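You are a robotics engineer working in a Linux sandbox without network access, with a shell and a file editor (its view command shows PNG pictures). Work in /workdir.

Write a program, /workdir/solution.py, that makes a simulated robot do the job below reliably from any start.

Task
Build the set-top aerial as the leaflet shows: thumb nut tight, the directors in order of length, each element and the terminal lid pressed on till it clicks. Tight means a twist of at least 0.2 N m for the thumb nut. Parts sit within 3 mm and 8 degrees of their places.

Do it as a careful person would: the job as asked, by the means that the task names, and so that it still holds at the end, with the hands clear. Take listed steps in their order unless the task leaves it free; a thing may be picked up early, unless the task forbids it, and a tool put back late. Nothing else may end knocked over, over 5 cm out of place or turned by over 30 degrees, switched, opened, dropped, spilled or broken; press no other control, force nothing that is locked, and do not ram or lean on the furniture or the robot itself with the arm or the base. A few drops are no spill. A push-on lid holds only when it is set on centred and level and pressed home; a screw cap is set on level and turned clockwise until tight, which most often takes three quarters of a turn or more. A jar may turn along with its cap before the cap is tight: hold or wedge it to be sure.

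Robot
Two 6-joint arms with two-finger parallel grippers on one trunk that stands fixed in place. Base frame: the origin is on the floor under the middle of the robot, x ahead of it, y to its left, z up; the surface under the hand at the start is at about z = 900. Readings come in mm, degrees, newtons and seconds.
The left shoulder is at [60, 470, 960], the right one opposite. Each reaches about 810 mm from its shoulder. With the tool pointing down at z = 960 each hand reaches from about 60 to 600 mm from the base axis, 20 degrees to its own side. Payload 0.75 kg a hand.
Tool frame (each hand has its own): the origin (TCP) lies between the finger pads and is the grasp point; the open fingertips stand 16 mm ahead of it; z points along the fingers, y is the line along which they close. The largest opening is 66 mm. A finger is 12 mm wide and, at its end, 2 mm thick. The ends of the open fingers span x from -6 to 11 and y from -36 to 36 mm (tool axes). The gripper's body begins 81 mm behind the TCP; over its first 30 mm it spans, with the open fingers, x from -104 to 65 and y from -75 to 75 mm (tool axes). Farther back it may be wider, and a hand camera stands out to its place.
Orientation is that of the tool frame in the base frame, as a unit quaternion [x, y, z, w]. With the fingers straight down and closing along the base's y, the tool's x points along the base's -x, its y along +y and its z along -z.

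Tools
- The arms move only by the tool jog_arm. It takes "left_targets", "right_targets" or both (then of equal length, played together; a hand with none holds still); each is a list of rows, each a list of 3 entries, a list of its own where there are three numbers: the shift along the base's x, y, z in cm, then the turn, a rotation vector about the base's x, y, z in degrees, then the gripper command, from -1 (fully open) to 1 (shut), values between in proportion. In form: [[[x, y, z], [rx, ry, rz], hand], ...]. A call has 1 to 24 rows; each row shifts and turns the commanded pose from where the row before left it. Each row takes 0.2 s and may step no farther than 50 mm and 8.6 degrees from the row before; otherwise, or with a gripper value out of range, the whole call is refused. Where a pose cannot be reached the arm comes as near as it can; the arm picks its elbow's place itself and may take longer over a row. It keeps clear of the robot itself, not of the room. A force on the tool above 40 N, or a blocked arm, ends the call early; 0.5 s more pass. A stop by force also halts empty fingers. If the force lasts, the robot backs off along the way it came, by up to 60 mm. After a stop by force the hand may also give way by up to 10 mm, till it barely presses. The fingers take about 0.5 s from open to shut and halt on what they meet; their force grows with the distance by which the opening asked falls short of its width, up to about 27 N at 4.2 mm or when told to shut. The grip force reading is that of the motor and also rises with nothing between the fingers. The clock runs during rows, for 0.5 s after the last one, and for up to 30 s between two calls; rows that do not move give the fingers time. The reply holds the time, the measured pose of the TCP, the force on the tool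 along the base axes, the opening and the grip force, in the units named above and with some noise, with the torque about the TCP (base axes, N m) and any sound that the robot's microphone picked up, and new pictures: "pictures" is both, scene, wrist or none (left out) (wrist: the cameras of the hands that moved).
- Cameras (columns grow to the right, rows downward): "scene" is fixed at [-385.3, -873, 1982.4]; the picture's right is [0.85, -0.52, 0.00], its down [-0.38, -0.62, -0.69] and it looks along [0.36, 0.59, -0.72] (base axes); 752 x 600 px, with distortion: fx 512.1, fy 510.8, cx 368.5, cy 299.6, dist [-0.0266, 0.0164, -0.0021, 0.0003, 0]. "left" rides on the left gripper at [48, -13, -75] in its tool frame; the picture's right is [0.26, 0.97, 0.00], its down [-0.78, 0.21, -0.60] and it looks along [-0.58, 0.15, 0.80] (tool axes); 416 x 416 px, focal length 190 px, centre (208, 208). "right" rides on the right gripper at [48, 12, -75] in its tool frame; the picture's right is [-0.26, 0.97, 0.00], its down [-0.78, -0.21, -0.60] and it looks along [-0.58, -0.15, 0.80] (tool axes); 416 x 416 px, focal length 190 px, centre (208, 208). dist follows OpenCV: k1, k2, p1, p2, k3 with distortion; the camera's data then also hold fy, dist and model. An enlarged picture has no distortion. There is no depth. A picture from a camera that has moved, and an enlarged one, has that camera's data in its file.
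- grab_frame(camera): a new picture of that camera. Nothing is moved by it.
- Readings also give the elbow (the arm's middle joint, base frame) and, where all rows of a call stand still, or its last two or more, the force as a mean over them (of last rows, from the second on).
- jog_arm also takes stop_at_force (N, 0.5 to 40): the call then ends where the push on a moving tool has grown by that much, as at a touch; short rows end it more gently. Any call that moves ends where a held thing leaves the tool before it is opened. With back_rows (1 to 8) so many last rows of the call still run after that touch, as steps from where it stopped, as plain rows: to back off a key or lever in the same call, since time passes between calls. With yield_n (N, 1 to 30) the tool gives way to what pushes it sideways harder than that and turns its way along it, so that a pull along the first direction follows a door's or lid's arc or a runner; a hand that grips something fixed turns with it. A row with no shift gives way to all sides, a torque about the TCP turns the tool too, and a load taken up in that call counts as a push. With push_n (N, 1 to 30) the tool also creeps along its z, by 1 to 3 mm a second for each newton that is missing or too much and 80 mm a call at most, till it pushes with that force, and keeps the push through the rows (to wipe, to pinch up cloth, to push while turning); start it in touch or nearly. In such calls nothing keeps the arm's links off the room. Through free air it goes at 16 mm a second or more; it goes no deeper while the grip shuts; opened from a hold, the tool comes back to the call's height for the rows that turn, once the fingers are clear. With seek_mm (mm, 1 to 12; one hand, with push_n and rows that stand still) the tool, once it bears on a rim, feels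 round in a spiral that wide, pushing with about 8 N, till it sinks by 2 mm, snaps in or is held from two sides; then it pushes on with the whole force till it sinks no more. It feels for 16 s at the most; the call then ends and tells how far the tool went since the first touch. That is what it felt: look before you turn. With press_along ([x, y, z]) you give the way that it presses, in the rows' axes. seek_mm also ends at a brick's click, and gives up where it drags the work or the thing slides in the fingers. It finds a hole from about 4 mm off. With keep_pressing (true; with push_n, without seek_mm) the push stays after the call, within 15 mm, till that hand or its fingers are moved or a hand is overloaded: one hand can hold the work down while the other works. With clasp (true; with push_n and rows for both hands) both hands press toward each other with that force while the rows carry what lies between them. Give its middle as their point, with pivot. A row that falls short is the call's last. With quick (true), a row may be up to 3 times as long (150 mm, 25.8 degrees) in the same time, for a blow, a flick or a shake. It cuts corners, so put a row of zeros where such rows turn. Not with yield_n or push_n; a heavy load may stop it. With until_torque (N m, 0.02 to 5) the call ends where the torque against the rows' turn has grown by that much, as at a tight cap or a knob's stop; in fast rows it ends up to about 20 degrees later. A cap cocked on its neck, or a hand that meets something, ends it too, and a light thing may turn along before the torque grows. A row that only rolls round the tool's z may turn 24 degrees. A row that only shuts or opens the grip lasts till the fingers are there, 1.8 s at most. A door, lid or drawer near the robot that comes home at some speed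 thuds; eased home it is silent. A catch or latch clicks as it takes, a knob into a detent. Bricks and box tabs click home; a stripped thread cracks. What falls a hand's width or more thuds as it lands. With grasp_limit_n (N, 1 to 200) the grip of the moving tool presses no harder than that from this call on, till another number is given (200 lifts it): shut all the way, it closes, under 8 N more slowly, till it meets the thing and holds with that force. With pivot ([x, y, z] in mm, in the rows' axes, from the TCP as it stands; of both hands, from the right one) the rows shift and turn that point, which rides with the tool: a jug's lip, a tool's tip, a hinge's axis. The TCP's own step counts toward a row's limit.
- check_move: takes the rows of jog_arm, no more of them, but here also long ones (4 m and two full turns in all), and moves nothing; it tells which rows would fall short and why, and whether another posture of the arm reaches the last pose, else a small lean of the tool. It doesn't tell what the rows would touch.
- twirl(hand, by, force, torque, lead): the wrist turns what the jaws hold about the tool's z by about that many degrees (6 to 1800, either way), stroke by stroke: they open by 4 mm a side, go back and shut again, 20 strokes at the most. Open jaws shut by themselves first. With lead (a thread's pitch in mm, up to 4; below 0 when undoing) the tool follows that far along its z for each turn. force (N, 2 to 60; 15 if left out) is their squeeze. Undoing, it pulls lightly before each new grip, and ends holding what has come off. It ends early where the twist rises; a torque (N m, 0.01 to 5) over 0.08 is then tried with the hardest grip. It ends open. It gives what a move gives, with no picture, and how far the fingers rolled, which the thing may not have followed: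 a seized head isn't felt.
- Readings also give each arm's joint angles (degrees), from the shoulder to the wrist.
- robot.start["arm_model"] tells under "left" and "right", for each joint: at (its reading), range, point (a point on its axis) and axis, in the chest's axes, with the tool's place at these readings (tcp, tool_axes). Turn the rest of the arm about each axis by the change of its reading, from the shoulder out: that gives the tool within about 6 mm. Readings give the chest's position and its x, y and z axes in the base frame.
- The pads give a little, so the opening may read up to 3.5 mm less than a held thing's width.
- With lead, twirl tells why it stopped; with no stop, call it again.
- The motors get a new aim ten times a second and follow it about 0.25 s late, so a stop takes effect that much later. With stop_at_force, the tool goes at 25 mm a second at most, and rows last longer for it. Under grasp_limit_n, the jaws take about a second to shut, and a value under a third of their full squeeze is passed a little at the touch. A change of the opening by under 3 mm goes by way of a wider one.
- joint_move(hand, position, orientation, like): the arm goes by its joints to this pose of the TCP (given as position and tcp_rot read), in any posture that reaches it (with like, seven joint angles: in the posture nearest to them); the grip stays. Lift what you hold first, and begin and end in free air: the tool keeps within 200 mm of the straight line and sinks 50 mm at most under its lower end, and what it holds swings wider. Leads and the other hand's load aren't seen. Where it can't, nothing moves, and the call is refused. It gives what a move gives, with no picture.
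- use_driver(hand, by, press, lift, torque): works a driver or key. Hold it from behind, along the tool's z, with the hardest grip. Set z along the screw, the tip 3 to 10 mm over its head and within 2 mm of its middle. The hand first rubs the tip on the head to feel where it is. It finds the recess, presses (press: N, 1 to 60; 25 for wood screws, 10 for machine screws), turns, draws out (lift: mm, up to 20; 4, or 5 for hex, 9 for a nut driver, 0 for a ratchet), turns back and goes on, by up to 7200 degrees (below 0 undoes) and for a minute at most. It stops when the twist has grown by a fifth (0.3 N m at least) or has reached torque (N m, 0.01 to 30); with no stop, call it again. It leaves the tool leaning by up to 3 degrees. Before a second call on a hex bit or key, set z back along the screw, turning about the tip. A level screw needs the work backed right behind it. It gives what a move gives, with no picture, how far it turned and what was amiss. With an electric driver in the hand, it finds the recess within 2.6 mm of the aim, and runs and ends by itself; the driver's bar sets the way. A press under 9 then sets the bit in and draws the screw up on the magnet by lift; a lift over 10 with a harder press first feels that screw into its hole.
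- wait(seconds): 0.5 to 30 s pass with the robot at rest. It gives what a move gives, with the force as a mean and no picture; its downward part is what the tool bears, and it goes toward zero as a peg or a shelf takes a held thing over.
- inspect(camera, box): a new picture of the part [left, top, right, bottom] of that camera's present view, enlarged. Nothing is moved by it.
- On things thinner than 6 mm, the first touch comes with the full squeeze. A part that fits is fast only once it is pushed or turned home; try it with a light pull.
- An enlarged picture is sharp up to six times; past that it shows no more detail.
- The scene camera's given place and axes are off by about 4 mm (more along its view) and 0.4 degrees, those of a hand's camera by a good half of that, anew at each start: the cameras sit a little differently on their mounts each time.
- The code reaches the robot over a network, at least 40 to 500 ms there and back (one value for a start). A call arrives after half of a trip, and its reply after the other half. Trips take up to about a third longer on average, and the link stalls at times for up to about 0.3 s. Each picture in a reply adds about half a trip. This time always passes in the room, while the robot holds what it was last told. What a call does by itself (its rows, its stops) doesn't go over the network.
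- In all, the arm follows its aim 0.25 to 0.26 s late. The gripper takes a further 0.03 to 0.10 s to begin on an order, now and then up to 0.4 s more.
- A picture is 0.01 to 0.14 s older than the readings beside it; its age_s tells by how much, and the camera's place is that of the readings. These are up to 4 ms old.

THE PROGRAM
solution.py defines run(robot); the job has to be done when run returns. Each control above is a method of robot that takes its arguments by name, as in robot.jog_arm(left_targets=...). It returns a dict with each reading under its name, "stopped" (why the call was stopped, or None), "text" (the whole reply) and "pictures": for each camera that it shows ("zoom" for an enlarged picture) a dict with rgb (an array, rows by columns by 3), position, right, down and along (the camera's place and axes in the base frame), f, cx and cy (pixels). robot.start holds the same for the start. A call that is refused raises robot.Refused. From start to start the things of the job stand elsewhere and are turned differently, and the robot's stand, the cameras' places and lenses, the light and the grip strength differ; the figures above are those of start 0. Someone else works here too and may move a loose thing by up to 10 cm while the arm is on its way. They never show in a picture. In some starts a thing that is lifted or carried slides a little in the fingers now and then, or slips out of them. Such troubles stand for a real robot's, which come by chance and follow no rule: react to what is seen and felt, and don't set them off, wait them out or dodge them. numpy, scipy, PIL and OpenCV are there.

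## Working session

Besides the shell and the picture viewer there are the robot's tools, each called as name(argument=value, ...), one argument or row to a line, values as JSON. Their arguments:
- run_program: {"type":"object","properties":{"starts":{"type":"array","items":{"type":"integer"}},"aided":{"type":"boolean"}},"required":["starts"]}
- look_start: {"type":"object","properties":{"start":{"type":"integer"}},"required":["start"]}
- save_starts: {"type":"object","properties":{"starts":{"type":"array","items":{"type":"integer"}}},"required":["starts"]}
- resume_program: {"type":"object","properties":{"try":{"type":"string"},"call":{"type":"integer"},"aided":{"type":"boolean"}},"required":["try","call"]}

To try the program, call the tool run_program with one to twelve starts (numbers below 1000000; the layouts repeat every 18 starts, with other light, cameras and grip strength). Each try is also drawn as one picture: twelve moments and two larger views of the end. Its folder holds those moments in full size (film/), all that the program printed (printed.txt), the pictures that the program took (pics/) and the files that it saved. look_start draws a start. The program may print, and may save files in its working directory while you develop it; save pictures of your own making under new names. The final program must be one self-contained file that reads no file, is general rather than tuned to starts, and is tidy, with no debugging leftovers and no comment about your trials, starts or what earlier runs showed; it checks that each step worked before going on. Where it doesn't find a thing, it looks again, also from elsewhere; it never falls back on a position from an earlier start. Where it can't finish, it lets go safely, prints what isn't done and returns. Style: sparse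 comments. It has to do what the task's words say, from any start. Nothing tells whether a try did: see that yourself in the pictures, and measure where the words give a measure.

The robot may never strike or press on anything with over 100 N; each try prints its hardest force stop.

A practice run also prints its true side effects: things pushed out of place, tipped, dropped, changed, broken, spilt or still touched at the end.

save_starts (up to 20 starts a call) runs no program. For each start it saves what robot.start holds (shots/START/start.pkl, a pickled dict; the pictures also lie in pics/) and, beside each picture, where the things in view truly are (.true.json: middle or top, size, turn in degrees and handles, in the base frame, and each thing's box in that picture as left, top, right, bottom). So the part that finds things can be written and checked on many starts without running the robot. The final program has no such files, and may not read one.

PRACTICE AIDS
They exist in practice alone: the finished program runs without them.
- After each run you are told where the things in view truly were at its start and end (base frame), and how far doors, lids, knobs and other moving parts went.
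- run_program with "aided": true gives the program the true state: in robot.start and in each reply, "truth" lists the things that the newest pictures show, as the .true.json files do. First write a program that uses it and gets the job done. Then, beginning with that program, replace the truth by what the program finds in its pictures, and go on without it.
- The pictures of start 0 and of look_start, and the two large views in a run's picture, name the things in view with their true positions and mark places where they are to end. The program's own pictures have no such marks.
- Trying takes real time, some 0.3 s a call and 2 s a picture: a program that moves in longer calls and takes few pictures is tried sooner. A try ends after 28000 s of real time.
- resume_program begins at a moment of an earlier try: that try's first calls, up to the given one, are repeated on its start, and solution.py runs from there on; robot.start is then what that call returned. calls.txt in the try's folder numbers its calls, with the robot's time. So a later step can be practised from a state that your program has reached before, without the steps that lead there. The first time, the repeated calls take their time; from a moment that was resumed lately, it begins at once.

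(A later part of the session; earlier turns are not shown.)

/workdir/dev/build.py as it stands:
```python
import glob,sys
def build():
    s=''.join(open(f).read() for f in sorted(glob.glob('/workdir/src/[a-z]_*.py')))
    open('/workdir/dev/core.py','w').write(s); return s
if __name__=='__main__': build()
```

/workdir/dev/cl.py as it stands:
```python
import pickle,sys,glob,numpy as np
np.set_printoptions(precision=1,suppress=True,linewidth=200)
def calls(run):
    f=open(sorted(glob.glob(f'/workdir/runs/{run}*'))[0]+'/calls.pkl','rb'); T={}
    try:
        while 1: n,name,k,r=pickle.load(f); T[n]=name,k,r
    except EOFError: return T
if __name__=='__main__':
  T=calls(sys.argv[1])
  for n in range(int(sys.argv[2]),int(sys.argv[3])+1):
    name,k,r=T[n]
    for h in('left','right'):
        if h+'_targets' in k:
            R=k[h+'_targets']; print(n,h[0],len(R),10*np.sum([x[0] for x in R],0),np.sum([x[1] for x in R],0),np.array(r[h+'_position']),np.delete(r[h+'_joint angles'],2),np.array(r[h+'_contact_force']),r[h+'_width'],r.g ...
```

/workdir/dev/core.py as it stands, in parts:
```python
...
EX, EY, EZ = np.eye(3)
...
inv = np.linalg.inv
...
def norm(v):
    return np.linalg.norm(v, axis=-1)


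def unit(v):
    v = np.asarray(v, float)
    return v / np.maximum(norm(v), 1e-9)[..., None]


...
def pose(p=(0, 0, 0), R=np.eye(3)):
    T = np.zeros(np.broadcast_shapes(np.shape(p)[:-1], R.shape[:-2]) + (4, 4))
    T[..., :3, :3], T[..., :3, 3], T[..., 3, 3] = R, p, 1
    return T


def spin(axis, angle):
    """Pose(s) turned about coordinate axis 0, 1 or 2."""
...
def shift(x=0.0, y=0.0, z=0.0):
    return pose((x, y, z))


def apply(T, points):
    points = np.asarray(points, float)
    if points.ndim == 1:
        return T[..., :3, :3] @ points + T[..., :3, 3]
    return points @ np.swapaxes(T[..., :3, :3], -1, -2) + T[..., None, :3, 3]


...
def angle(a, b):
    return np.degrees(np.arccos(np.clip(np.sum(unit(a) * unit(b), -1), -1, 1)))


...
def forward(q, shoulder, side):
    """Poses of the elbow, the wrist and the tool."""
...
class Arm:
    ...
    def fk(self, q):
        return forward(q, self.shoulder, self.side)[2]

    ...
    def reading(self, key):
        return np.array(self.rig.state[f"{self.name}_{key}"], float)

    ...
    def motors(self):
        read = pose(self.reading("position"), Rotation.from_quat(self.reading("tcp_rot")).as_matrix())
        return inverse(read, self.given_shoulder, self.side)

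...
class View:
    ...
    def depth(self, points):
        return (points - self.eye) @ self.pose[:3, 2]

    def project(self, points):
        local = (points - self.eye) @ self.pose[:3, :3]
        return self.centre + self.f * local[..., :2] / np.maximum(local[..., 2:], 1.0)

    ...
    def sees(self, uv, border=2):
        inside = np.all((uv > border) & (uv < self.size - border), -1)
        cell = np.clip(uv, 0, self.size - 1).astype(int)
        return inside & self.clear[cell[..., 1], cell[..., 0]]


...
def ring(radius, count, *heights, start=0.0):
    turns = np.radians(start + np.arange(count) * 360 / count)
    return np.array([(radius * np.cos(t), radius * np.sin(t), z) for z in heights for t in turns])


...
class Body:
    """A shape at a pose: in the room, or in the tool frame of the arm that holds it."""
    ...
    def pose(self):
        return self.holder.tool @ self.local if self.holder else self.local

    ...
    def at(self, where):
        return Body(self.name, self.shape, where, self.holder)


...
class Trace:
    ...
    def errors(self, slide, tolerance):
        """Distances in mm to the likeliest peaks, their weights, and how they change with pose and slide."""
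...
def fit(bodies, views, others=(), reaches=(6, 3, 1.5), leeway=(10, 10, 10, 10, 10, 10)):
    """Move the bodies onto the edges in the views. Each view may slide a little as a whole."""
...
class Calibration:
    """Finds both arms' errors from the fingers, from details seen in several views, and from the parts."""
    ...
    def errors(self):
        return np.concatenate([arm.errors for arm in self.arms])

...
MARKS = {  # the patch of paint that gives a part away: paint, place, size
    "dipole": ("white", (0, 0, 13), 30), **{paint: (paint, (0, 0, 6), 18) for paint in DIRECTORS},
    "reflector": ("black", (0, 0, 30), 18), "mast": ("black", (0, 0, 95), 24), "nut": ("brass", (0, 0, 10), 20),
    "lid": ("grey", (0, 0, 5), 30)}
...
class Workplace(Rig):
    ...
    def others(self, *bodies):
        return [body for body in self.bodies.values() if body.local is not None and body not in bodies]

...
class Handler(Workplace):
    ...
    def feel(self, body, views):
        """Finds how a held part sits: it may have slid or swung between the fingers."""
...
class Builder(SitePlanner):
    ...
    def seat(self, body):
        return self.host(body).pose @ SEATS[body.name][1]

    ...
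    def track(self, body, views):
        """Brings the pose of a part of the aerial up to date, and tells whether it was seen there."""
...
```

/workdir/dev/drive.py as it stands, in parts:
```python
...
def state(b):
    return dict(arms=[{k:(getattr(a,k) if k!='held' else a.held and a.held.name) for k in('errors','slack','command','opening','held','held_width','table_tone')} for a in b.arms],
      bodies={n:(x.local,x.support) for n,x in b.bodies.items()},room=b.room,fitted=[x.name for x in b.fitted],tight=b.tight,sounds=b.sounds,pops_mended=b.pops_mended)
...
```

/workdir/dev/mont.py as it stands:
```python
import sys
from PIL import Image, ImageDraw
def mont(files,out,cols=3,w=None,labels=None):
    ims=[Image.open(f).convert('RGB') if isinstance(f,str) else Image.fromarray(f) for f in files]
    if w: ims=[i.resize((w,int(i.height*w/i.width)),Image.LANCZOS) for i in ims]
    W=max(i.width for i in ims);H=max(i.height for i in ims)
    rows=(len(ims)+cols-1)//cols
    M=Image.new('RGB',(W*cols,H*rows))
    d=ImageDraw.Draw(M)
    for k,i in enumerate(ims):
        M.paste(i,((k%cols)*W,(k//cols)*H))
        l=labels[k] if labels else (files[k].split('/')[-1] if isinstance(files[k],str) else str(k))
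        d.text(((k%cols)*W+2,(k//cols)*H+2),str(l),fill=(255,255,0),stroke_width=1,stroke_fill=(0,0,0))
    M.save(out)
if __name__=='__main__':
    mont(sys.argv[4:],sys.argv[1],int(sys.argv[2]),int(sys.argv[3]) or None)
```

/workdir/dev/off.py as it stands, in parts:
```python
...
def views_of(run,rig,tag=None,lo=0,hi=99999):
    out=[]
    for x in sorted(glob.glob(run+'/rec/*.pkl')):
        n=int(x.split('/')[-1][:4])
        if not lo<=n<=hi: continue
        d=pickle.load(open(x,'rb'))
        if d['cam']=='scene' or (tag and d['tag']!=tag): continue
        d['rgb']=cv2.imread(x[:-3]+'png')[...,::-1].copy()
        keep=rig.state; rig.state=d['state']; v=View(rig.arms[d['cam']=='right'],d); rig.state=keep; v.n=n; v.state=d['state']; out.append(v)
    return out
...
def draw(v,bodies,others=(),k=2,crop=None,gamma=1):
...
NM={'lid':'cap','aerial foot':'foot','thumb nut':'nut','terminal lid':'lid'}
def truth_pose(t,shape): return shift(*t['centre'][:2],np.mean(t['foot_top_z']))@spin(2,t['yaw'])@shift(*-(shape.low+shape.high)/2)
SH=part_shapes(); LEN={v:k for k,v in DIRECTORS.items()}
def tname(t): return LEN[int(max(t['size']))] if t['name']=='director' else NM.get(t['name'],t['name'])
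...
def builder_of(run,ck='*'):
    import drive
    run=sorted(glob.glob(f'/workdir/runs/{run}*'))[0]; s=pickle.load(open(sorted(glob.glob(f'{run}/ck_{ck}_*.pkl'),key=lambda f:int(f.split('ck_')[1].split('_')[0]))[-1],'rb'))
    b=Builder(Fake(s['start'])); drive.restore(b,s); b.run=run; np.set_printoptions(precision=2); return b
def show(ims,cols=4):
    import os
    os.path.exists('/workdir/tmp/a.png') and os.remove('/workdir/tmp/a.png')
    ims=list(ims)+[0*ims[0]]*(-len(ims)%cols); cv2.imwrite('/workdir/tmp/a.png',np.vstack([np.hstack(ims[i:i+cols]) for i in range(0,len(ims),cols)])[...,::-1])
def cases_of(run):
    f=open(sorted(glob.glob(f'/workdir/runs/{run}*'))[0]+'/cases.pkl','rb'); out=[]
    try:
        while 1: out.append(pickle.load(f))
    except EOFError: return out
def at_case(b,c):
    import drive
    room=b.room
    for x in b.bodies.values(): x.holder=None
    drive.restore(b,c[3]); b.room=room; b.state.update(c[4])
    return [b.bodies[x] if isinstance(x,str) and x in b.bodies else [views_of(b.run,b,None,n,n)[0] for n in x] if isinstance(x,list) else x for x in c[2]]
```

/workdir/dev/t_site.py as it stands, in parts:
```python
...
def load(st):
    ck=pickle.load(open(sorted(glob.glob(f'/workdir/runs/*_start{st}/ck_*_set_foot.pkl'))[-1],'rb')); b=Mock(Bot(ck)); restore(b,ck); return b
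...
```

```bash
cd /workdir; dev/lg 024_start7 447 900 | grep -v '< feel\|< track.*True' | cut -c1-150 | head -90
```

```text
447 < track boom [v445 v447] -> False (396.6 -77.3 1006.2 y73 t8.6) s0.51 [d[ 2.7 -1.2 -0.9] y73 t1.0] 
447 < review boom -> False 
447 < find_aerial -> 2s
447 < tighten -> 3s
447 == fit_part_reflector call 447 time 981 real 1120 cpu 106
447 > locate reflector
451 < examine reflector [] -> True (411.2 -547.0 922.4 y90 t0.8) s0.64 [d[ 5.8 2.8 -1.6] y-90 t0.0] 
451 > fetch reflector 
451 > grip right reflector (0.0 0.1 47.6 y90 t160.0) 11.80
460 > insert reflector
465 < track boom [v462 v465] -> False (396.6 -77.3 1006.2 y73 t8.6) s0.51 [d[ 2.7 -1.2 -0.9] y73 t1.0] 
465 > find_aerial 
465 > locate foot
470 < examine foot [] -> False (380.3 -122.9 900.4 y74 t0.7) s0.39 [d[2.2 1.4 1.4] y73 t0.0] 
511 < examine foot [v472 v474 v478 v481 v483] -> False (378.7 -124.3 901.5 y-107 t0.0) s0.32 [d[ 0.7 -0.3 2.5] y73 t0.0] 
523 < examine foot [v489 v491 v493 v495 v497] -> False (378.7 -124.3 901.3 y74 t0.0) s0.33 [d[ 0.7 -0.3 2.3] y73 t0.0] 
535 < examine foot [v502 v504 v505 v507 v509] -> False (378.5 -124.4 901.6 y-107 t0.0) s0.38 [d[ 0.5 -0.4 2.6] y73 t0.0] 
550 < examine foot [v513 v515 v517 v519 v521] -> False (378.3 -124.8 901.3 y74 t0.0) s0.36 [d[ 0.3 -0.8 2.3] y73 t0.0] 
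559 ! locate foot :: the foot is nowhere to be seen
559 ! find_aerial :: the foot is nowhere to be seen
559 ! watch reflector :: the foot is nowhere to be seen
559 ! line_up reflector 0 :: the foot is nowhere to be seen
559 ! insert reflector :: the foot is nowhere to be seen
559 > withdraw 
560 > locate reflector
560 > fetch reflector 
560 > hand_over reflector 
575 < hand_over reflector  -> 56 
575 > hand_over reflector 
591 < hand_over reflector  -> 23 
591 > insert reflector
597 < watch reflector -> False (343.1 -277.3 1079.4 y74 t12.2) s0.24 [d[-0.5 1.5 -9.3] y-107 t10.0] 
601 < watch reflector -> False (330.6 -271.3 1060.1 y73 t6.8) s0.23 [d[-0.9 2.8 -9.1] y-108 t3.0] 
605 < watch reflector -> False (337.6 -273.1 1058.2 y73 t0.7) s0.22 [d[-0. 2. -9.3] y-108 t4.0] 
609 < watch reflector -> False (337.6 -272.5 1059.8 y74 t6.7) s0.22 [d[ 1.4 1.9 -7.9] y-108 t6.0] 
613 < watch reflector -> False (332.0 -274.3 1054.7 y74 t1.0) s0.21 [d[-0.3 2.1 -8.8] y-108 t0.0] 
617 < watch reflector -> False (332.7 -270.5 1057.3 y74 t1.4) s0.20 [d[ 0.4 2.2 -9.2] y-109 t1.0] 
619 ! line_up reflector 0 :: the reflector does not line up with its seat
619 ! insert reflector :: the reflector does not line up with its seat
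619 > withdraw 
619 > put_down reflector 
625 < put_down reflector  -> (479.4 -494.4 915.3 y33 t0.2) s0.25 [d[ 2.4 0.7 -4.7] y-151 t10.0] 
625 > locate reflector
630 < examine reflector [] -> False (479.4 -494.4 915.3 y33 t0.2) s0.25 [d[-17.6 -8.3 7.8] y151 t88.0] 4s
642 < examine reflector [v627 v630 v632 v634 v636] -> True (477.3 -498.8 935.1 y-24 t87.5) s0.69 [d[ 6.1 3.5 -1.6] y151 t88.0] 4s
642 > fetch reflector 
642 > grip right reflector (-13.4 0.0 49.3 y0 t105.0) 17.60
652 > insert reflector
657 < watch reflector -> True (332.5 -274.5 1056.0 y73 t0.6) s0.44 [d[ 1.2 -1.7 3. ] y-107 t2.0] 
660 < watch reflector -> True (333.0 -276.3 1043.2 y73 t1.5) s0.42 [d[ 1.9 -1.5 3.2] y-107 t3.0] 
665 < lower reflector (328.0 -283.3 1075.8 y75 t107.4) -> True (333.4 -276.6 1031.3 y73 t0.4) s0.42 [d[ 2.5 -1.4 3.3] y-107 t3.0] 
669 < press reflector 9 -> False (329.5 -282.6 1020.0 y74 t4.9) s0.42 [d[ 2.4 -2. 2.4] y-106 t4.0] 
671 < watch reflector -> True (330.0 -280.5 1020.5 y74 t2.2) s0.43 [d[ 2.6 -1.3 3. ] y-106 t4.0] 
674 < watch reflector -> True (332.6 -272.3 1045.2 y73 t2.6) s0.44 [d[ 2.4 -1.7 2.7] y-107 t1.0] 
677 < watch reflector -> True (331.3 -275.3 1043.4 y73 t0.7) s0.45 [d[ 2.2 -2. 3.4] y-106 t3.0] 
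681 < lower reflector (327.7 -282.9 1075.7 y75 t110.5) -> True (333.2 -276.4 1027.9 y73 t0.5) s0.45 [d[ 2.2 -1.1 3.4] y-107 t3.0] 
#684 R [320.5 -290.2 1058.3] F[-1.2 -1.0 23.9] w17.0/33.3 ['heard: snap']
686 < press reflector 9 -> True (329.2 -289.2 1016.6 y75 t5.3) s0.45 [d[ 1.7 -4.5 0.4] y-106 t3.0] 
688 < insert reflector -> (329.2 -289.2 1016.6 y75 t5.3) s0.45 [d[-2.3 -6.5 -3.1] y-106 t1.0] 4s
688 == fit_part_dipole call 688 time 1516 real 1773 cpu 154
688 > locate dipole
692 < examine dipole [] -> True (365.2 -400.8 915.9 y-43 t0.7) s0.66 [d[ 4.1 3.2 -1.1] y-43 t0.0] 
692 > fetch dipole 
692 > grip right dipole (0.0 -7.3 20.2 y90 t150.0) 32
700 > insert dipole
707 < watch dipole -> True (348.7 -216.3 1053.0 y74 t1.2) s0.40 [d[ 1.7 1.8 -2.5] y-107 t1.0] 
711 < watch dipole -> True (348.7 -220.4 1037.4 y73 t1.0) s0.42 [d[ 2.6 1.5 -2.6] y-107 t2.0] 
714 < lower dipole (342.4 -220.4 1043.3 y-18 t150.9) -> True (350.5 -222.2 1027.0 y73 t1.6) s0.42 [d[ 2.4 1.7 -2.5] y-107 t3.0] 
720 < press dipole 9 -> False (346.8 -218.8 1018.8 y71 t6.3) s0.42 [d[ 2.2 1.6 -2.2] y-109 t7.0] 
722 < watch dipole -> True (346.7 -219.0 1018.7 y71 t5.6) s0.48 [d[ 2.1 1.5 -2.3] y-109 t8.0] 
725 < watch dipole -> True (349.1 -222.1 1038.8 y73 t0.8) s0.43 [d[ 2.2 1.8 -3.2] y-107 t2.0] 
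728 < watch dipole -> True (346.0 -221.1 1037.8 y73 t1.4) s0.43 [d[ 1.9 2.8 -2.7] y-107 t3.0] 
732 < lower dipole (338.9 -219.4 1043.3 y-18 t149.1) -> True (346.4 -221.8 1026.9 y73 t1.7) s0.43 [d[ 2.2 2.1 -2.1] y-108 t3.0] 
738 < press dipole 9 -> False (341.0 -223.3 1025.8 y68 t5.6) s0.43 [d[ 2.3 2.1 -2.2] y-112 t6.0] 
740 < watch dipole -> True (341.2 -223.4 1025.5 y69 t5.1) s0.44 [d[ 2.4 2. -3. ] y-112 t6.0] 
743 < watch dipole -> True (345.4 -221.7 1037.9 y73 t1.3) s0.42 [d[ 1.3 2.2 -2.1] y-108 t2.0] 
748 < lower dipole (338.8 -220.1 1043.2 y-18 t148.9) -> True (347.0 -223.2 1027.0 y73 t1.6) s0.42 [d[ 2.8 1.7 -2. ] y-108 t3.0] 
754 < press dipole 9 -> False (337.8 -228.0 1025.5 y68 t4.4) s0.42 [d[ 2.1 1.5 -2.5] y-113 t5.0] 
756 < watch dipole -> True (338.1 -228.2 1025.2 y68 t3.6) s0.45 [d[ 2.3 2.4 -2.8] y-113 t5.0] 
759 < watch dipole -> True (344.8 -222.3 1038.5 y73 t1.1) s0.40 [d[ 1.7 1.7 -3. ] y-108 t2.0] 
764 < lower dipole (339.3 -219.0 1043.2 y-19 t149.0) -> True (345.9 -219.1 1025.5 y73 t1.8) s0.40 [d[ 1.8 1.8 -2. ] y-108 t3.0] 
#767 R [344.7 -227.6 1038.0] F[11.4 4.9 10.2] w31.0/32.9 ['heard: snap']
769 < press dipole 9 -> True (345.2 -219.0 1017.6 y72 t3.8) s0.40 [d[ 2.3 1.6 -2.4] y-109 t4.0] 
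771 < insert dipole -> (345.2 -219.0 1017.6 y72 t3.8) s0.40 [d[-0.7 0.6 -3.4] y-109 t2.0] 13s
771 == fit_part_lid call 771 time 1648 real 2000 cpu 168
771 > locate lid
776 < examine lid [] -> True (409.0 -318.1 905.2 y66 t0.7) s0.69 [d[ 4. 1.9 -0.8] y-114 t0.0] 
776 > fetch lid 
776 > grip right lid (-10.2 0.0 13.6 y0 t140.0) 43.80
784 > hand_over lid 
```

```bash
cd /workdir; dev/lg 024_start7 784 1100 | grep -v '< track.*True' | cut -c1-150 | head -70; cd dev; cat > t.py <<'E'
from off import *
b=builder_of('024_start7'); C=cases_of('024_start7')
ims=[]
for n in (447,465):
    c=[c for c in C if c[0]==n and c[1]=='track'][0]
    body,V=at_case(b,c); print(b.track(body,V),body.pose[:3,3],body.pose[:3,:3])
    g=body.at(b.seat(body)); fit([g],V,b.others(body)); print(g.support,g.supports.values(),g.pose[:3,3])
    for v in V: ims.append(draw(v,[g],b.others(body),gamma=.7,k=1))
for n in (597,605):
    c=[c for c in C if c[0]==n and c[1]=='track'][0]
    body,V=at_case(b,c); r=b.bodies['reflector']
    for v in V: ims.append(draw(v,[r,body],b.others(body,r),gamma=.7,k=1))
show(ims,4)
E
python t.py
```

```text
784 > hand_over lid 
791 < feel lid [v789 v791] -> (334.5 5.3 1039.7 y9 t63.7) s0.32 [d[-0.6 2.7 -1.9] y-171 t65.0] 
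794 < feel lid [v793 v794] -> (334.8 5.0 1040.7 y10 t64.6) s0.34 [d[-0.3 1.4 -1. ] y-171 t65.0] 
799 < hand_over lid  -> 51 2s
799 > hand_over lid 
803 < feel lid [v801 v803] -> (341.9 89.0 1018.4 y-42 t69.3) s0.45 [d[-1.7 -1.9 1.1] y138 t68.0] 
806 < feel lid [v805 v806] -> (341.1 89.0 1018.6 y-42 t68.4) s0.41 [d[-2.5 -1.9 0.8] y138 t68.0] 
813 < hand_over lid  -> 73 
813 > insert lid
818 < feel lid [v816 v818] -> (346.2 -220.5 1071.9 y73 t1.1) s0.35 [d[-0.8 -1.6 2.4] y72 t1.0] 
818 < watch lid -> True (346.1 -220.6 1071.9 y73 t1.2) s0.36 [d[-0.9 -1.7 2.4] y72 t1.0] 
821 < feel lid [v820 v821] -> (344.4 -220.8 1059.3 y73 t3.1) s0.41 [d[-0.6 -1.9 2.8] y71 t1.0] 
821 < watch lid -> True (344.4 -220.8 1059.3 y73 t3.1) s0.41 [d[-0.7 -1.9 2.8] y71 t1.0] 
824 < lower lid (346.3 -215.7 1065.8 y-108 t169.8) -> True (345.1 -219.4 1051.1 y72 t3.0) s0.41 [d[-1. -2.5 3.1] y71 t2.0] 
830 < press lid 9 -> False (342.1 -224.5 1045.4 y72 t1.5) s0.41 [d[-1. -3.5 1.4] y72 t12.0] 
833 < feel lid [v831 v833] -> (342.9 -222.6 1046.9 y73 t14.1) s0.44 [d[-0.2 -2. 2.8] y72 t12.0] 
833 < watch lid -> True (343.0 -222.6 1046.9 y73 t14.1) s0.45 [d[-0.1 -2.1 2.8] y72 t12.0] 
836 < feel lid [v835 v836] -> (343.9 -218.4 1058.6 y73 t14.7) s0.40 [d[-0.3 -1.9 2.5] y71 t13.0] 
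836 < watch lid -> True (344.0 -218.5 1058.6 y73 t14.8) s0.40 [d[-0.2 -2. 2.5] y71 t13.0] 
842 < feel lid [v840 v842] -> (347.4 -213.7 1065.8 y73 t22.4) s0.41 [d[ 1.1 2.6 -2.8] y71 t2.0] 
842 < watch lid -> True (347.3 -213.6 1065.9 y73 t22.5) s0.41 [d[ 1. 2.7 -2.7] y71 t2.0] 
847 < feel lid [v846 v847] -> (345.8 -222.7 1071.0 y71 t15.0) s0.43 [d[ 2. -0.2 -3.1] y-110 t23.0] 
847 < watch lid -> True (345.8 -222.8 1071.0 y71 t15.0) s0.45 [d[ 2. -0.3 -3.1] y-110 t23.0] 
851 < feel lid [v850 v851] -> (345.6 -215.2 1071.9 y72 t15.7) s0.39 [d[ 3.4 1.3 -4.6] y-108 t39.0] 
851 < watch lid -> True (345.6 -215.3 1071.8 y72 t15.5) s0.40 [d[ 3.4 1.2 -4.7] y-108 t39.0] 
855 < feel lid [v854 v855] -> (345.5 -218.3 1073.2 y71 t16.2) s0.44 [d[ 1.7 0.2 -2.4] y-109 t25.0] 
855 < watch lid -> True (345.5 -218.3 1073.2 y71 t16.2) s0.43 [d[ 1.7 0.2 -2.4] y-109 t25.0] 
856 ! carry lid  :: the lid sits badly in the fingers
856 ! line_up lid 1 :: the lid sits badly in the fingers
856 ! insert lid :: the lid sits badly in the fingers
856 > withdraw 
856 > locate lid
856 > fetch lid 
856 > hand_over lid 
862 < feel lid [v860 v862] -> (313.1 77.8 1056.3 y-35 t62.0) s0.30 [d[-1.8 4. -2.2] y131 t49.0] 
866 < feel lid [v865 v866] -> (311.2 80.1 1061.2 y-6 t79.2) s0.37 [d[-3.4 5.2 1.6] y131 t49.0] 
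874 < hand_over lid  -> 48 
874 > hand_over lid 
879 < feel lid [v877 v879] -> (329.1 104.1 1048.2 y-28 t47.1) s0.22 [d[-3. 3. -0.4] y118 t71.0] 
882 < feel lid [v881 v882] -> (327.2 103.0 1048.6 y-28 t52.8) s0.30 [d[-3.9 1.8 0.8] y118 t71.0] 
890 < hand_over lid  -> 73 
890 > insert lid
895 < feel lid [v892 v895] -> (342.1 -225.1 1074.6 y71 t41.6) s0.35 [d[0.5 1.1 3.1] y70 t34.0] 
895 < watch lid -> True (342.1 -225.2 1074.6 y72 t41.6) s0.36 [d[0.5 1. 3.1] y70 t34.0] 
896 ! carry lid  :: the lid sits badly in the fingers
896 ! line_up lid 0 :: the lid sits badly in the fingers
896 ! insert lid :: the lid sits badly in the fingers
896 > withdraw 
896 > put_down lid 
899 < feel lid [v899] -> (379.0 -406.1 934.9 y78 t5.9) s0.51 [d[3.9 1.7 0.4] y77 t8.0] 
903 < put_down lid  -> (375.4 -412.0 914.4 y78 t0.3) s0.51 [d[4.4 2. 0.4] y77 t0.0] 
903 > locate lid
908 < examine lid [] -> True (376.1 -411.8 912.2 y78 t0.4) s0.76 [d[ 5.1 2.2 -1.8] y77 t0.0] 
908 > fetch lid 
908 > grip right lid (0.0 -5.2 17.8 y90 t170.0) 33.80
917 > insert lid
922 < feel lid [v920 v922] -> (344.3 -218.6 1071.1 y71 t5.0) s0.29 [d[ 1.1 1.4 -1.4] y-109 t2.0] 
922 < watch lid -> True (344.1 -218.8 1071.3 y71 t4.9) s0.28 [d[ 0.9 1.2 -1.3] y-109 t2.0] 
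925 < feel lid [v924 v925] -> (342.4 -217.2 1058.2 y72 t1.6) s0.33 [d[1.4 0.8 0.2] y-109 t4.0] 
925 < watch lid -> True (342.5 -217.0 1058.1 y72 t1.5) s0.33 [d[1.5 0.9 0.1] y-109 t4.0] 
928 < feel lid [v927 v928] -> (338.7 -215.4 1059.7 y71 t35.3) s0.37 [d[ 0.7 2.1 -0.7] y-109 t4.0] 
928 < watch lid -> True (338.6 -215.5 1059.7 y71 t35.3) s0.37 [d[ 0.7 2.1 -0.7] y-109 t4.0] 
934 < feel lid [v932 v934] -> (340.4 -215.0 1075.7 y72 t2.7) s0.30 [d[ 0.4 1.9 -0.8] y-108 t33.0] 
934 < watch lid -> True (340.4 -215.0 1075.7 y72 t2.6) s0.30 [d[ 0.4 1.9 -0.8] y-108 t33.0] 
939 < feel lid [v936 v939] -> (345.9 -219.8 1055.9 y73 t38.5) s0.41 [d[ 0.7 1.5 -0.5] y-107 t35.0] 
939 < watch lid -> True (345.9 -219.9 1055.9 y73 t38.5) s0.41 [d[ 0.7 1.5 -0.5] y-107 t35.0] 
945 < feel lid [v942 v945] -> (347.9 -216.4 1073.4 y72 t3.6) s0.34 [d[ 1.8 1.6 -0.1] y-109 t3.0] 
945 < watch lid -> True (347.8 -216.4 1073.5 y72 t3.6) s0.33 [d[ 1.7 1.5 -0. ] y-109 t3.0] 
946 ! line_up lid 0 :: the lid does not line up with its seat
946 ! insert lid :: the lid does not line up with its seat
False [ 396.55  -77.35 1006.15] [[ 0.28 -0.96  0.02]
 [ 0.95  0.28  0.15]
 [-0.15 -0.03  0.99]]
0.25456864039794186 dict_values([np.float64(0.20601697866807608), np.float64(0.2955698371714089)]) [ 396.39  -76.1  1008.97]
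False [ 396.55  -77.35 1006.15] [[ 0.28 -0.96  0.02]
 [ 0.95  0.28  0.15]
 [-0.15 -0.03  0.99]]
0.20810367731432444 dict_values([np.float64(0.326476504878172), np.float64(0.1285124980526861)]) [ 395.15  -79.78 1013.75]
```

View /workdir/tmp/a.png

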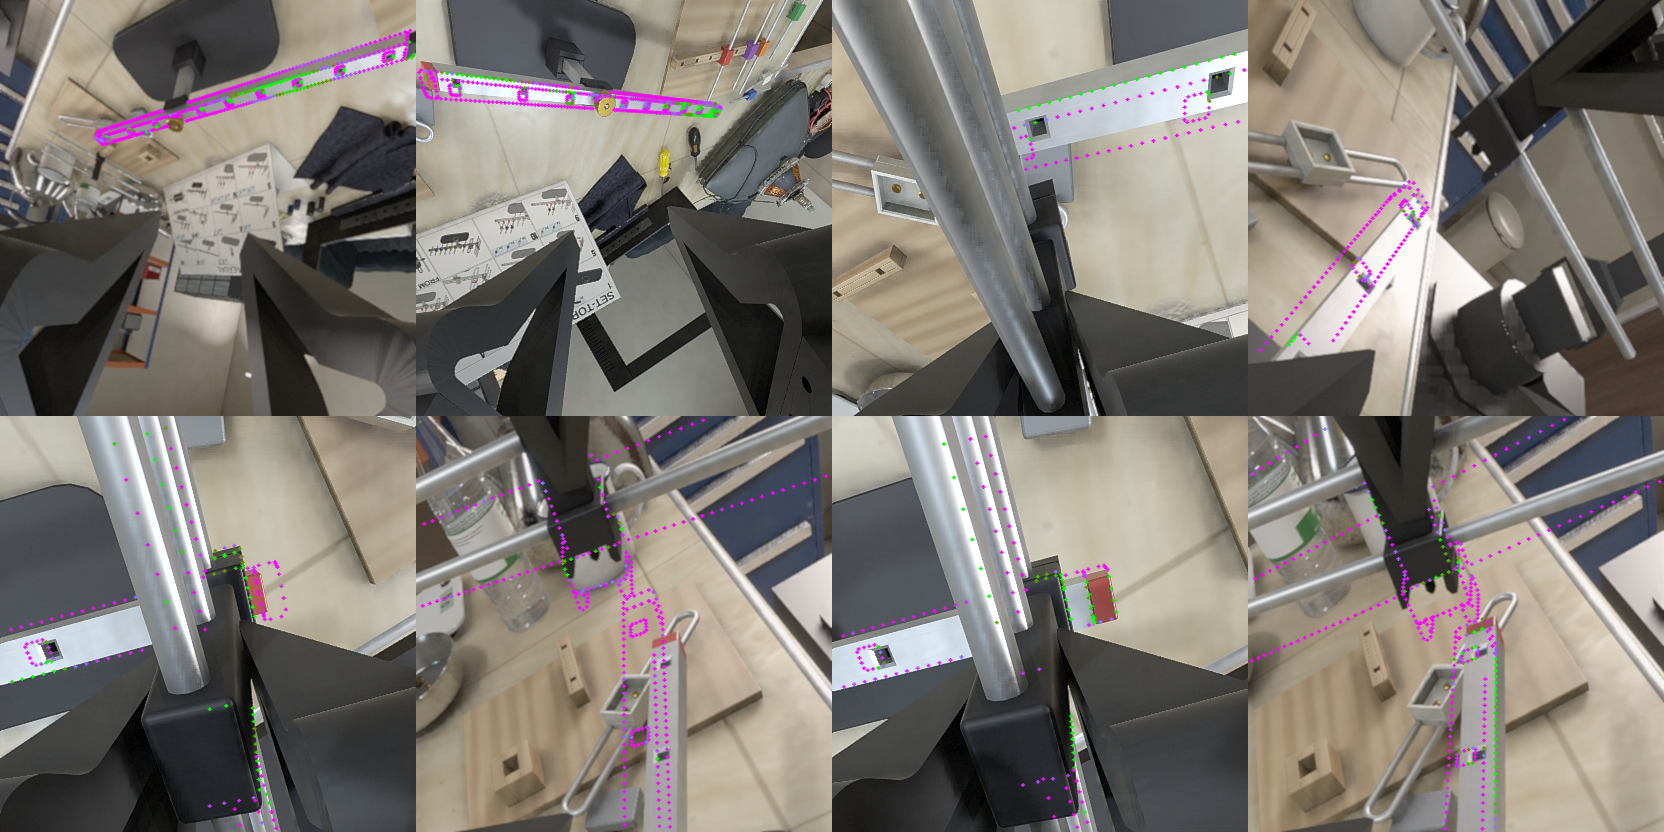

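```bash
cd /workdir/dev; cat > obs.py <<'E'
"""per-view bearings of parts whose true place is known"""
from off import *
cv2.setNumThreads(1)
for run in sys.argv[1:]:
    b=builder_of(run); out=[]
    for f in sorted(glob.glob(b.run+'/rec/*.pkl')):
        n=int(f.split('/')[-1][:4]); v=views_of(b.run,b,None,n,n)[0]; cands=[]
        for t in v.state.get('truth') or ():
            try: name=tname(t)
            except KeyError: continue
            if name not in MARKS or t['tilt']>2: continue
            c=np.array([*t['centre'][:2],np.mean(t['foot_top_z'])]); sc=v.depth(c)/v.f
            if not v.sees(v.project(c),30) or not 0<sc<1.3 or norm(c-v.eye)<125: continue
            cands.append((norm(v.project(c)-208),name,t,c))
        for _,name,t,c in sorted(cands,key=lambda x:x[0])[:2]:
            T=truth_pose(t,SH[name]); tries=[]
            for d in [0*EX,*ring(5,5,0)]:
                g=Body(name,SH[name],pose(v.pose[:3,:3]@d)@T); fit([g],[v],[],(4,2,1.2),leeway=(3,3,3,.05,.05,.05)); tries.append(g)
            g=max(tries,key=lambda g:g.support)
            if g.support>.45 and abs(norm(g.middle-v.eye)/norm(c-v.eye)-1)<.06:
                out.append(dict(n=n,side=b.arms.index(v.arm),q=v.motors[v.arm],ray=unit(apply(inv(v.pose),g.middle)),c=c,name=name,s=g.support,f=v.f))
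    pickle.dump(out,open(b.run+'/obs.pkl','wb')); print(run,len(out))
E
(time python obs.py 024_start7 024_start4) 2>&1 | tail -5 & (sleep 1; python obs.py 024_start1 024_start0); wait
```

```text
024_start1 98
024_start0 193
024_start4 97

real	0m27.686s
user	0m27.501s
sys	0m0.200s
```

```bash
cd /workdir/dev; cat > t_obs.py <<'E'
from off import *
np.set_printoptions(precision=2)
def torques(arm,q):
    # gravity levers (m) of hand mass, forearm mass about each joint
    def h(q):
        e,w,t=forward(q,arm.given_shoulder,arm.side); return apply(t,(0,0,-120.))[...,2]
    return np.stack([(h(q+.01*d)-h(q))/np.radians(.01)/1000 for d in np.eye(6)],-1)
for s in sys.argv[1:]:
    b=builder_of(f'024_start{s}'); O=pickle.load(open(b.run+'/obs.pkl','rb'))
    for side,arm in enumerate(b.arms):
        o=[x for x in O if x['side']==side]; q=np.array([x['q'] for x in o]); ray=np.array([x['ray'] for x in o]); c=np.array([x['c'] for x in o]); tq=torques(arm,q)
        e0=arm.errors.copy()
        def res(e,g=np.zeros(6)):
            arm.errors=e; P=arm.fk(q+e[:6]+tq*g)@arm.mount; d=np.einsum('nij,nj->ni',P[:,:3,:3],ray); w=c-P[:,:3,3]
            return -(w-d*np.sum(w*d,1)[:,None])
        rms=lambda r:f'med {np.median(norm(r)):.2f} p90 {np.percentile(norm(r),90):.2f}'
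        print(s,arm.name,len(o),'survey',rms(res(e0)),res(e0).mean(0),e0[:6],e0[6:12],e0[12:])
        S=Calibration.SPREAD[:15]
        x=least_squares(lambda e:np.r_[res(e).ravel()*2,(e-e0)/S],e0,loss='soft_l1').x; print('   refit',rms(res(x)),x[:6],x[6:12],x[12:])
        x=least_squares(lambda e:np.r_[res(e[:15],e[15:]).ravel()*2,(e[:15]-e0)/S,e[15:]/20],np.r_[e0,np.zeros(6)],loss='soft_l1').x; print('   grav ',rms(res(x[:15],x[15:])),x[:6],x[6:12],x[12:15],x[15:])
E
python t_obs.py 0 1 4 7
```

```text
0 left 96 survey med 2.15 p90 3.04 [ 1.25 -0.92  1.13] [ 0.19 -0.28  0.13 -0.22 -1.88  1.19] [-2.07  1.15  0.9   0.3   0.15 -0.01] [-3.26  0.57  0.28]
   refit med 0.50 p90 0.95 [-0.04 -0.16  0.01 -0.22 -1.77  1.25] [-1.88  0.99  0.89  0.25  0.13 -0.01] [-5.84 -0.23 -1.17]
   grav  med 0.51 p90 0.84 [-0.   -0.14  0.46 -0.2  -1.79  1.27] [-1.92  0.95  1.03  0.25  0.14 -0.01] [-5.32 -0.04 -0.4 ] [-0.   -0.03  1.27 -0.96 -0.93  0.  ]
0 right 97 survey med 1.64 p90 3.08 [ 0.69 -0.74  0.36] [-0.21 -0.17  0.05  0.12  1.11  0.24] [-1.82 -0.4   1.04  0.33  0.04 -0.01] [ 3.63 -0.69  2.03]
   refit med 0.48 p90 0.95 [ 0.   -0.25  0.12  0.1   1.05  0.21] [-1.99 -0.48  1.08  0.35  0.1  -0.01] [ 4.45  0.07 -0.36]
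   grav  med 0.41 p90 0.89 [-0.   -0.01  0.36  0.1   1.05  0.21] [-1.97 -0.55  0.87  0.34  0.1  -0.01] [4.34 0.09 0.07] [-0.    0.29  0.89  0.41 -0.29  0.  ]
1 left 48 survey med 2.68 p90 4.05 [-2.11 -0.68  1.1 ] [-0.16  0.09  0.08  1.05 -0.39  2.49] [-1.42 -1.62  1.09  0.01 -0.18 -0.01] [-1.18  1.11  0.68]
   refit med 0.51 p90 1.34 [-0.44  0.24  0.13  1.   -0.39  2.31] [-1.71 -0.79  1.28  0.18 -0.13  0.  ] [-2.16 -0.37  1.88]
   grav  med 0.52 p90 1.14 [-0.45  0.21  0.14  0.91 -0.41  2.28] [-1.75 -0.92  1.21  0.15 -0.11  0.  ] [-2.76 -0.54  1.93] [ 0.   -0.23  0.24  1.56 -1.11  0.  ]
1 right 50 survey med 2.55 p90 4.07 [-2.33 -0.79 -0.42] [-0.25 -0.27 -0.02  0.38  1.33  2.11] [-2.09  2.05 -1.45 -0.09 -0.24  0.01] [ 0.87 -1.02 -0.48]
   refit med 0.34 p90 0.91 [-0.06 -0.34  0.11  0.37  1.26  2.11] [-1.79  1.96 -0.93 -0.13 -0.29  0.01] [ 4.49 -0.88 -0.48]
   grav  med 0.35 p90 0.85 [-0.03 -0.43 -0.11  0.36  1.28  2.11] [-1.95  1.99 -1.39 -0.12 -0.22  0.01] [ 4.74 -0.99 -1.43] [ 0.   -0.04 -0.86  1.22  2.95  0.  ]
4 left 56 survey med 5.25 p90 7.03 [-4.81 -0.19 -0.04] [-0.32 -0.27  0.05  0.24  3.7  -4.28] [-0.33 -2.25 -2.67  0.11  0.12  0.01] [5.25 0.69 1.41]
   refit med 0.49 p90 1.88 [-0.18 -0.27 -0.1   0.23  3.75 -4.24] [-0.18 -2.3  -2.68  0.1   0.13  0.  ] [11.93  1.09 -1.02]
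   grav  med 0.52 p90 1.84 [-0.14 -0.3   0.47  0.23  3.74 -4.24] [-0.2  -2.23 -2.76  0.11  0.16  0.  ] [12.58  0.93 -0.46] [-0.   -0.03  1.5  -1.15 -0.54  0.  ]
4 right 41 survey med 4.04 p90 6.47 [-3.73  1.49 -0.26] [ 0.25  0.31 -0.05  0.16 -0.56  3.05] [-1.94 -1.03 -2.66  0.1  -0.04  0.01] [-4.92 -0.69  3.61]
   refit med 0.60 p90 0.82 [-0.04  0.41 -0.19  0.14 -0.45  3.01] [-1.71 -0.96 -1.72  0.11 -0.06  0.01] [-1.75  0.3   2.2 ]
   grav  med 0.52 p90 0.86 [-0.01  0.51  0.01  0.15 -0.37  3.01] [-1.86 -0.92 -2.61  0.12 -0.01  0.01] [-1.32 -0.02  0.85] [0.   0.13 0.76 2.84 3.49 0.  ]
7 left 46 survey med 1.99 p90 2.82 [-0.66 -0.29  0.9 ] [-1.02 -0.02 -0.18  3.03  3.08 -3.  ] [-1.31  2.71  1.46 -0.17 -0.02  0.03] [6.17 2.69 2.31]
   refit med 0.47 p90 1.03 [-0.77  0.11 -0.15  3.03  3.13 -2.78] [-1.99  2.88  1.44 -0.17  0.08  0.02] [9.54 2.99 1.03]
   grav  med 0.47 p90 1.00 [-0.73 -0.07 -0.12  3.06  3.19 -2.77] [-1.82  2.96  1.36 -0.15  0.06  0.02] [10.29  3.12  0.1 ] [-0.   -0.13 -0.08 -0.58  1.77  0.  ]
7 right 61 survey med 3.15 p90 5.28 [1.89 1.46 0.56] [-0.14 -0.49 -0.4   2.01 -2.83 -2.89] [ 3.47 -1.08 -6.57 -0.09  0.1  -0.03] [-7.11 -2.8  -4.5 ]
   refit med 0.80 p90 1.33 [-0.57 -0.5  -0.31  2.06 -2.84 -2.7 ] [ 3.58 -0.92 -5.16 -0.05  0.09 -0.04] [-11.56  -3.    -2.78]
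   grav  med 0.68 p90 1.35 [-0.55  0.09 -0.2   2.07 -2.77 -2.69] [ 3.69 -0.94 -5.87 -0.06  0.04 -0.04] [-11.58  -3.14  -2.43] [0.   0.75 0.82 1.59 1.9  0.  ]
```

```bash
cd /workdir/dev; cat >> off.py <<'E'
def cal_quality(b,full=False):
    O=pickle.load(open(b.run+'/obs.pkl','rb')); P=np.array([b.arms[o['side']].fk(o['q']+b.arms[o['side']].errors[:6])@b.arms[o['side']].mount for o in O])
    d=np.einsum('nij,nj->ni',P[:,:3,:3],[o['ray'] for o in O]); c=np.array([o['c'] for o in O]); side=np.array([o['side'] for o in O])
    def res(x):
        w=apply(shift(*x[:3])@spin(2,x[3]),c)-P[:,:3,3]; return d*np.sum(w*d,1)[:,None]-w
    x=least_squares(lambda x:res(x).ravel(),np.zeros(4),loss='soft_l1').x; r=res(x); hi=c[:,2]>990
    if full: return O,r
    return f'med {np.median(norm(r)):.2f} p90 {np.percentile(norm(r),90):.2f} gauge {x} hi L {r[hi&(side==0)].mean(0)} R {r[hi&(side==1)].mean(0)}'
E
cat > t.py <<'E'
from off import *
for s in (0,1,4,7):
    b=builder_of(f'024_start{s}'); print(s,cal_quality(b))
    for a in b.arms: print('  ',a.given_shoulder,a.motors-np.delete(a.reading('joint angles'),2))
O,r=cal_quality(b,1)
for o,x in zip(O,r):
    if 700<o['n']<940: print(o['n'],o['side'],o['name'],x,o['q'].round())
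E
python t.py
```

```text
0 med 0.71 p90 1.23 gauge [ 0.89  0.18  1.42 -0.21] hi L [-0.09  0.17  0.06] R [-0.15 -0.1   0.14]
   [ 60. 470. 960.] [-0.03 -0.15  0.17 -0.05 -0.    0.03]
   [  60. -470.  960.] [ 0.07 -0.08  0.02 -0.01  0.05  0.05]
1 med 0.74 p90 1.39 gauge [-1.59  0.25  0.86 -0.22] hi L [0.48 0.08 0.03] R [-0.46  0.22 -0.19]
   [ 60. 470. 960.] [ 0.09 -0.2   0.25 -0.09 -0.12 -0.05]
   [  60. -470.  960.] [ 0.03 -0.1   0.13 -0.02 -0.1   0.11]
4 med 0.71 p90 1.75 gauge [-5.64 -0.91  1.78  0.23] hi L [-0.34  0.21 -0.23] R [0.55 0.2  0.41]
   [ 60. 470. 960.] [ 0.01 -0.22  0.23 -0.05 -0.19 -0.02]
   [  60. -470.  960.] [ 0.05 -0.17  0.2  -0.   -0.11  0.02]
7 med 1.49 p90 3.10 gauge [ 0.26 -2.01  1.52  0.41] hi L [-1.53 -1.    0.81] R [-0.06  0.28 -0.33]
   [ 60. 470. 960.] [-0.01 -0.08  0.1   0.06 -0.04 -0.  ]
   [  60. -470.  960.] [-0.01 -0.13  0.09 -0.1  -0.03 -0.04]
709 1 lid [2.66 2.05 0.02] [ 56.  -3.  99. -31.  79. -99.]
774 1 lid [-0.06  0.25  0.05] [ 13. -25. 121.  10.  55.   1.]
776 1 lid [ 2.13  0.25 -0.94] [ -2.  29.  71.  23. 110.  67.]
778 1 lid [ 0.71 -0.38 -0.09] [  2.  -4. 127.  48.  52.  87.]
791 0 nut [-1.6  -0.53  0.69] [ 23. -16. 120.  62.  56.  70.]
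860 1 purple [ 0.59 -0.4  -0.43] [ 59.  20.  73.  19.  48. -66.]
905 1 lid [ 0.64 -0.55 -0.1 ] [ -22.  -24.  115.   33.   88. -112.]
908 1 lid [ 1.57  2.77 -1.39] [ 35.  -2.  90. -26. 108. 133.]
911 1 lid [1.34 1.31 0.06] [  8.   5. 103.   1.  85.  22.]
```

```bash
cd /workdir/dev; cat > obs2.py <<'E'
from off import *
for run in sys.argv[1:]:
    b=builder_of(run); out=pickle.load(open(b.run+'/obs.pkl','rb')); have={(o['n'],o['name']) for o in out}
    C=cases_of(run)
    for c,nx in zip(C,C[1:]):
        if c[1]!='feel' or len(c[2][1])<2: continue
        body,V=at_case(b,c); t,n=c[5][body.name]
        if n!=c[0] or body.name=='boom': continue
        if nx[0]==c[0]: body.local=nx[3]['bodies'][body.name][0]
        else: b.feel(body,V)
        v=[v for v in V if v.arm is not body.holder][0]; cc=np.array([*t['centre'][:2],np.mean(t['foot_top_z'])])
        tries=[]
        for d in [0*EX,*ring(4,5,0)]:
            g=Body(body.name,body.shape,pose(v.pose[:3,:3]@d)@body.pose); fit([g],[v],[],(4,2,1.2),leeway=(.3,.3,.3,.3,.3,.3)); tries.append(g)
        g=max(tries,key=lambda g:g.support)
        if g.support>.42 and abs(angle(g.pose[:3,2],EZ)-t['tilt'])<4: out.append(dict(n=v.n,side=b.arms.index(v.arm),q=v.motors[v.arm],ray=unit(apply(inv(v.pose),g.middle)),c=cc,name=body.name,s=g.support,f=v.f,held=1))
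    pickle.dump(out,open(b.run+'/obs.pkl','wb')); print(run,len(out))
E
python obs2.py 024_start7 024_start4 & (sleep 1; python obs2.py 024_start1 024_start0); wait
cat > t_obs.py <<'E'
from off import *
from cl import calls
np.set_printoptions(precision=2)
def torques(arm,q):
    def h(q):
        e,w,t=forward(q,arm.given_shoulder,arm.side); return apply(t,(-10,0,-120.))[...,2]
    return np.stack([(h(q+.01*d)-h(q))/np.radians(.01)/1000 for d in np.eye(6)],-1)
for s in sys.argv[1:]:
    b=builder_of(f'024_start{s}'); O=pickle.load(open(b.run+'/obs.pkl','rb')); T=calls(f'024_start{s}'); print(cal_quality(b))
    for side,arm in enumerate(b.arms):
        o=[x for x in O if x['side']==side]; q=np.array([x['q'] for x in o]); ray=np.array([x['ray'] for x in o]); c=np.array([x['c'] for x in o]); tq=torques(arm,q)
        sl={}; cur=np.zeros(6); last=None
        for n in sorted(T):
            j=T[n][2].get(arm.name+'_joint angles')
            if j is not None:
                j=np.delete(j,2)
                if last is not None: cur=np.clip(cur+(j-last)/.3,-1,1)
                last=j
            sl[n]=cur
        sl=np.array([sl[x['n']] for x in o])
        e0=arm.errors.copy()
        def res(e,X=0*q):
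            arm.errors=e[:15]; P=arm.fk(q+e[:6]+X*e[15:])@arm.mount; d=np.einsum('nij,nj->ni',P[:,:3,:3],ray); w=c-P[:,:3,3]
            return -(w-d*np.sum(w*d,1)[:,None])
        rms=lambda r:f'med {np.median(norm(r)):.2f} p90 {np.percentile(norm(r),90):.2f}'
        S=Calibration.SPREAD[:15]
        for nm,X in(('const',0*q),('grav',tq),('sgn',np.tanh(tq/.005)),('dir',sl)):
            x=least_squares(lambda e:np.r_[res(e,X).ravel()*2,(e[:15]-e0)/S,e[15:]/(20 if nm=='grav' else .5)],np.r_[e0,np.zeros(6)],loss='soft_l1').x; print(s,arm.name,len(o),nm,rms(res(x,X)),x[15:] if nm!='const' else x[:15]-e0)
E
python t_obs.py 0 1 4 7
```

```text
024_start1 113
024_start0 217
024_start7 113
024_start4 105
med 0.72 p90 1.27 gauge [ 0.85  0.21  1.55 -0.21] hi L [-0.14  0.19  0.08] R [-0.1  -0.09  0.17]
0 left 106 const med 0.49 p90 0.97 [-0.24  0.16 -0.12 -0.    0.1   0.07  0.32 -0.24 -0.03 -0.06 -0.05 -0.   -2.62 -0.87 -1.2 ]
0 left 106 grav med 0.46 p90 0.85 [  0.    -0.05   1.44  -1.12  -1.13 -12.27]
0 left 106 sgn med 0.45 p90 0.93 [-0.   -0.14  0.08 -0.01 -0.02 -0.12]
0 left 106 dir med 0.51 p90 0.94 [-0.   -0.01 -0.   -0.01 -0.   -0.04]
0 right 111 const med 0.49 p90 0.98 [ 0.21 -0.07  0.03 -0.03 -0.05 -0.01 -0.2  -0.01 -0.02  0.03  0.08  0.    0.68  0.81 -2.52]
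0 right 111 grav med 0.44 p90 0.96 [-0.    0.28  0.83  0.91  0.21 -9.93]
0 right 111 sgn med 0.48 p90 0.98 [ 0.    0.05 -0.02  0.02  0.   -0.09]
0 right 111 dir med 0.47 p90 0.89 [ 0.   -0.03 -0.01  0.   -0.01  0.02]
med 0.79 p90 1.36 gauge [-1.54  0.24  0.98 -0.22] hi L [0.4  0.03 0.11] R [-0.52  0.18 -0.25]
1 left 63 const med 0.45 p90 1.09 [-0.28  0.18  0.   -0.06  0.01 -0.17 -0.28  0.83  0.2   0.17  0.04  0.01 -1.14 -1.49  0.9 ]
1 left 63 grav med 0.41 p90 1.01 [ 0.   -0.46  0.97  2.13 -0.63 -1.25]
1 left 63 sgn med 0.40 p90 1.13 [ 0.   -0.16  0.02  0.02  0.02 -0.05]
1 left 63 dir med 0.40 p90 1.03 [-0.   -0.01 -0.02 -0.03 -0.01  0.1 ]
1 right 50 const med 0.34 p90 0.91 [ 0.2  -0.07  0.13 -0.01 -0.07  0.    0.3  -0.1   0.52 -0.04 -0.04  0.    3.62  0.14 -0.  ]
1 right 50 grav med 0.34 p90 0.84 [-0.   -0.06 -0.94  1.33  2.92 -3.9 ]
1 right 50 sgn med 0.34 p90 0.91 [ 0.    0.09 -0.12  0.02  0.03 -0.1 ]
1 right 50 dir med 0.32 p90 0.85 [-0.    0.02 -0.01 -0.01 -0.01 -0.02]
med 0.76 p90 1.67 gauge [-5.63 -0.84  1.77  0.22] hi L [-0.29  0.17 -0.15] R [0.66 0.13 0.34]
4 left 62 const med 0.47 p90 1.79 [ 0.13 -0.04 -0.1  -0.03  0.02  0.04  0.04 -0.08  0.02 -0.02  0.03 -0.    6.61  0.25 -2.51]
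4 left 62 grav med 0.51 p90 1.71 [ 0.    0.09  2.25 -1.23 -0.95 -8.35]
4 left 62 sgn med 0.50 p90 1.80 [ 0.    0.04  0.06 -0.    0.01  0.02]
4 left 62 dir med 0.51 p90 1.81 [-0.01  0.02 -0.   -0.01 -0.01  0.02]
4 right 43 const med 0.58 p90 0.89 [-0.28  0.09 -0.15 -0.02  0.13 -0.04  0.33  0.08  1.    0.01 -0.05 -0.    3.24  0.89 -1.58]
4 right 43 grav med 0.56 p90 0.98 [-0.   -0.01  0.58  2.89  3.26 -0.47]
4 right 43 sgn med 0.57 p90 0.86 [-0.   -0.07  0.12  0.    0.04 -0.04]
4 right 43 dir med 0.55 p90 0.92 [-0.   -0.02 -0.02  0.01  0.   -0.04]
med 1.57 p90 3.18 gauge [ 0.17 -2.01  1.69  0.4 ] hi L [-1.5  -0.85  0.8 ] R [ 0.05  0.26 -0.4 ]
7 left 50 const med 0.48 p90 1.13 [ 0.27  0.11  0.07 -0.01  0.03  0.23 -0.82  0.2  -0.01  0.01  0.13 -0.01  3.41  0.27 -1.31]
7 left 50 grav med 0.48 p90 1.01 [ 0.   -0.04  0.04 -0.38  1.93 -2.6 ]
7 left 50 sgn med 0.51 p90 0.96 [ 0.   -0.02 -0.07 -0.03  0.04 -0.04]
7 left 50 dir med 0.50 p90 1.00 [-0.02 -0.    0.   -0.    0.01 -0.02]
7 right 63 const med 0.81 p90 1.70 [-0.42 -0.03  0.11  0.05 -0.02  0.21  0.07  0.16  1.36  0.04  0.   -0.01 -4.4  -0.28  1.72]
7 right 63 grav med 0.69 p90 1.55 [ 0.    0.65  0.77  1.19  1.45 -5.69]
7 right 63 sgn med 0.78 p90 1.60 [-0.    0.03 -0.09 -0.05 -0.02 -0.15]
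7 right 63 dir med 0.71 p90 1.42 [ 0.01 -0.01  0.01  0.05  0.07 -0.  ]
```

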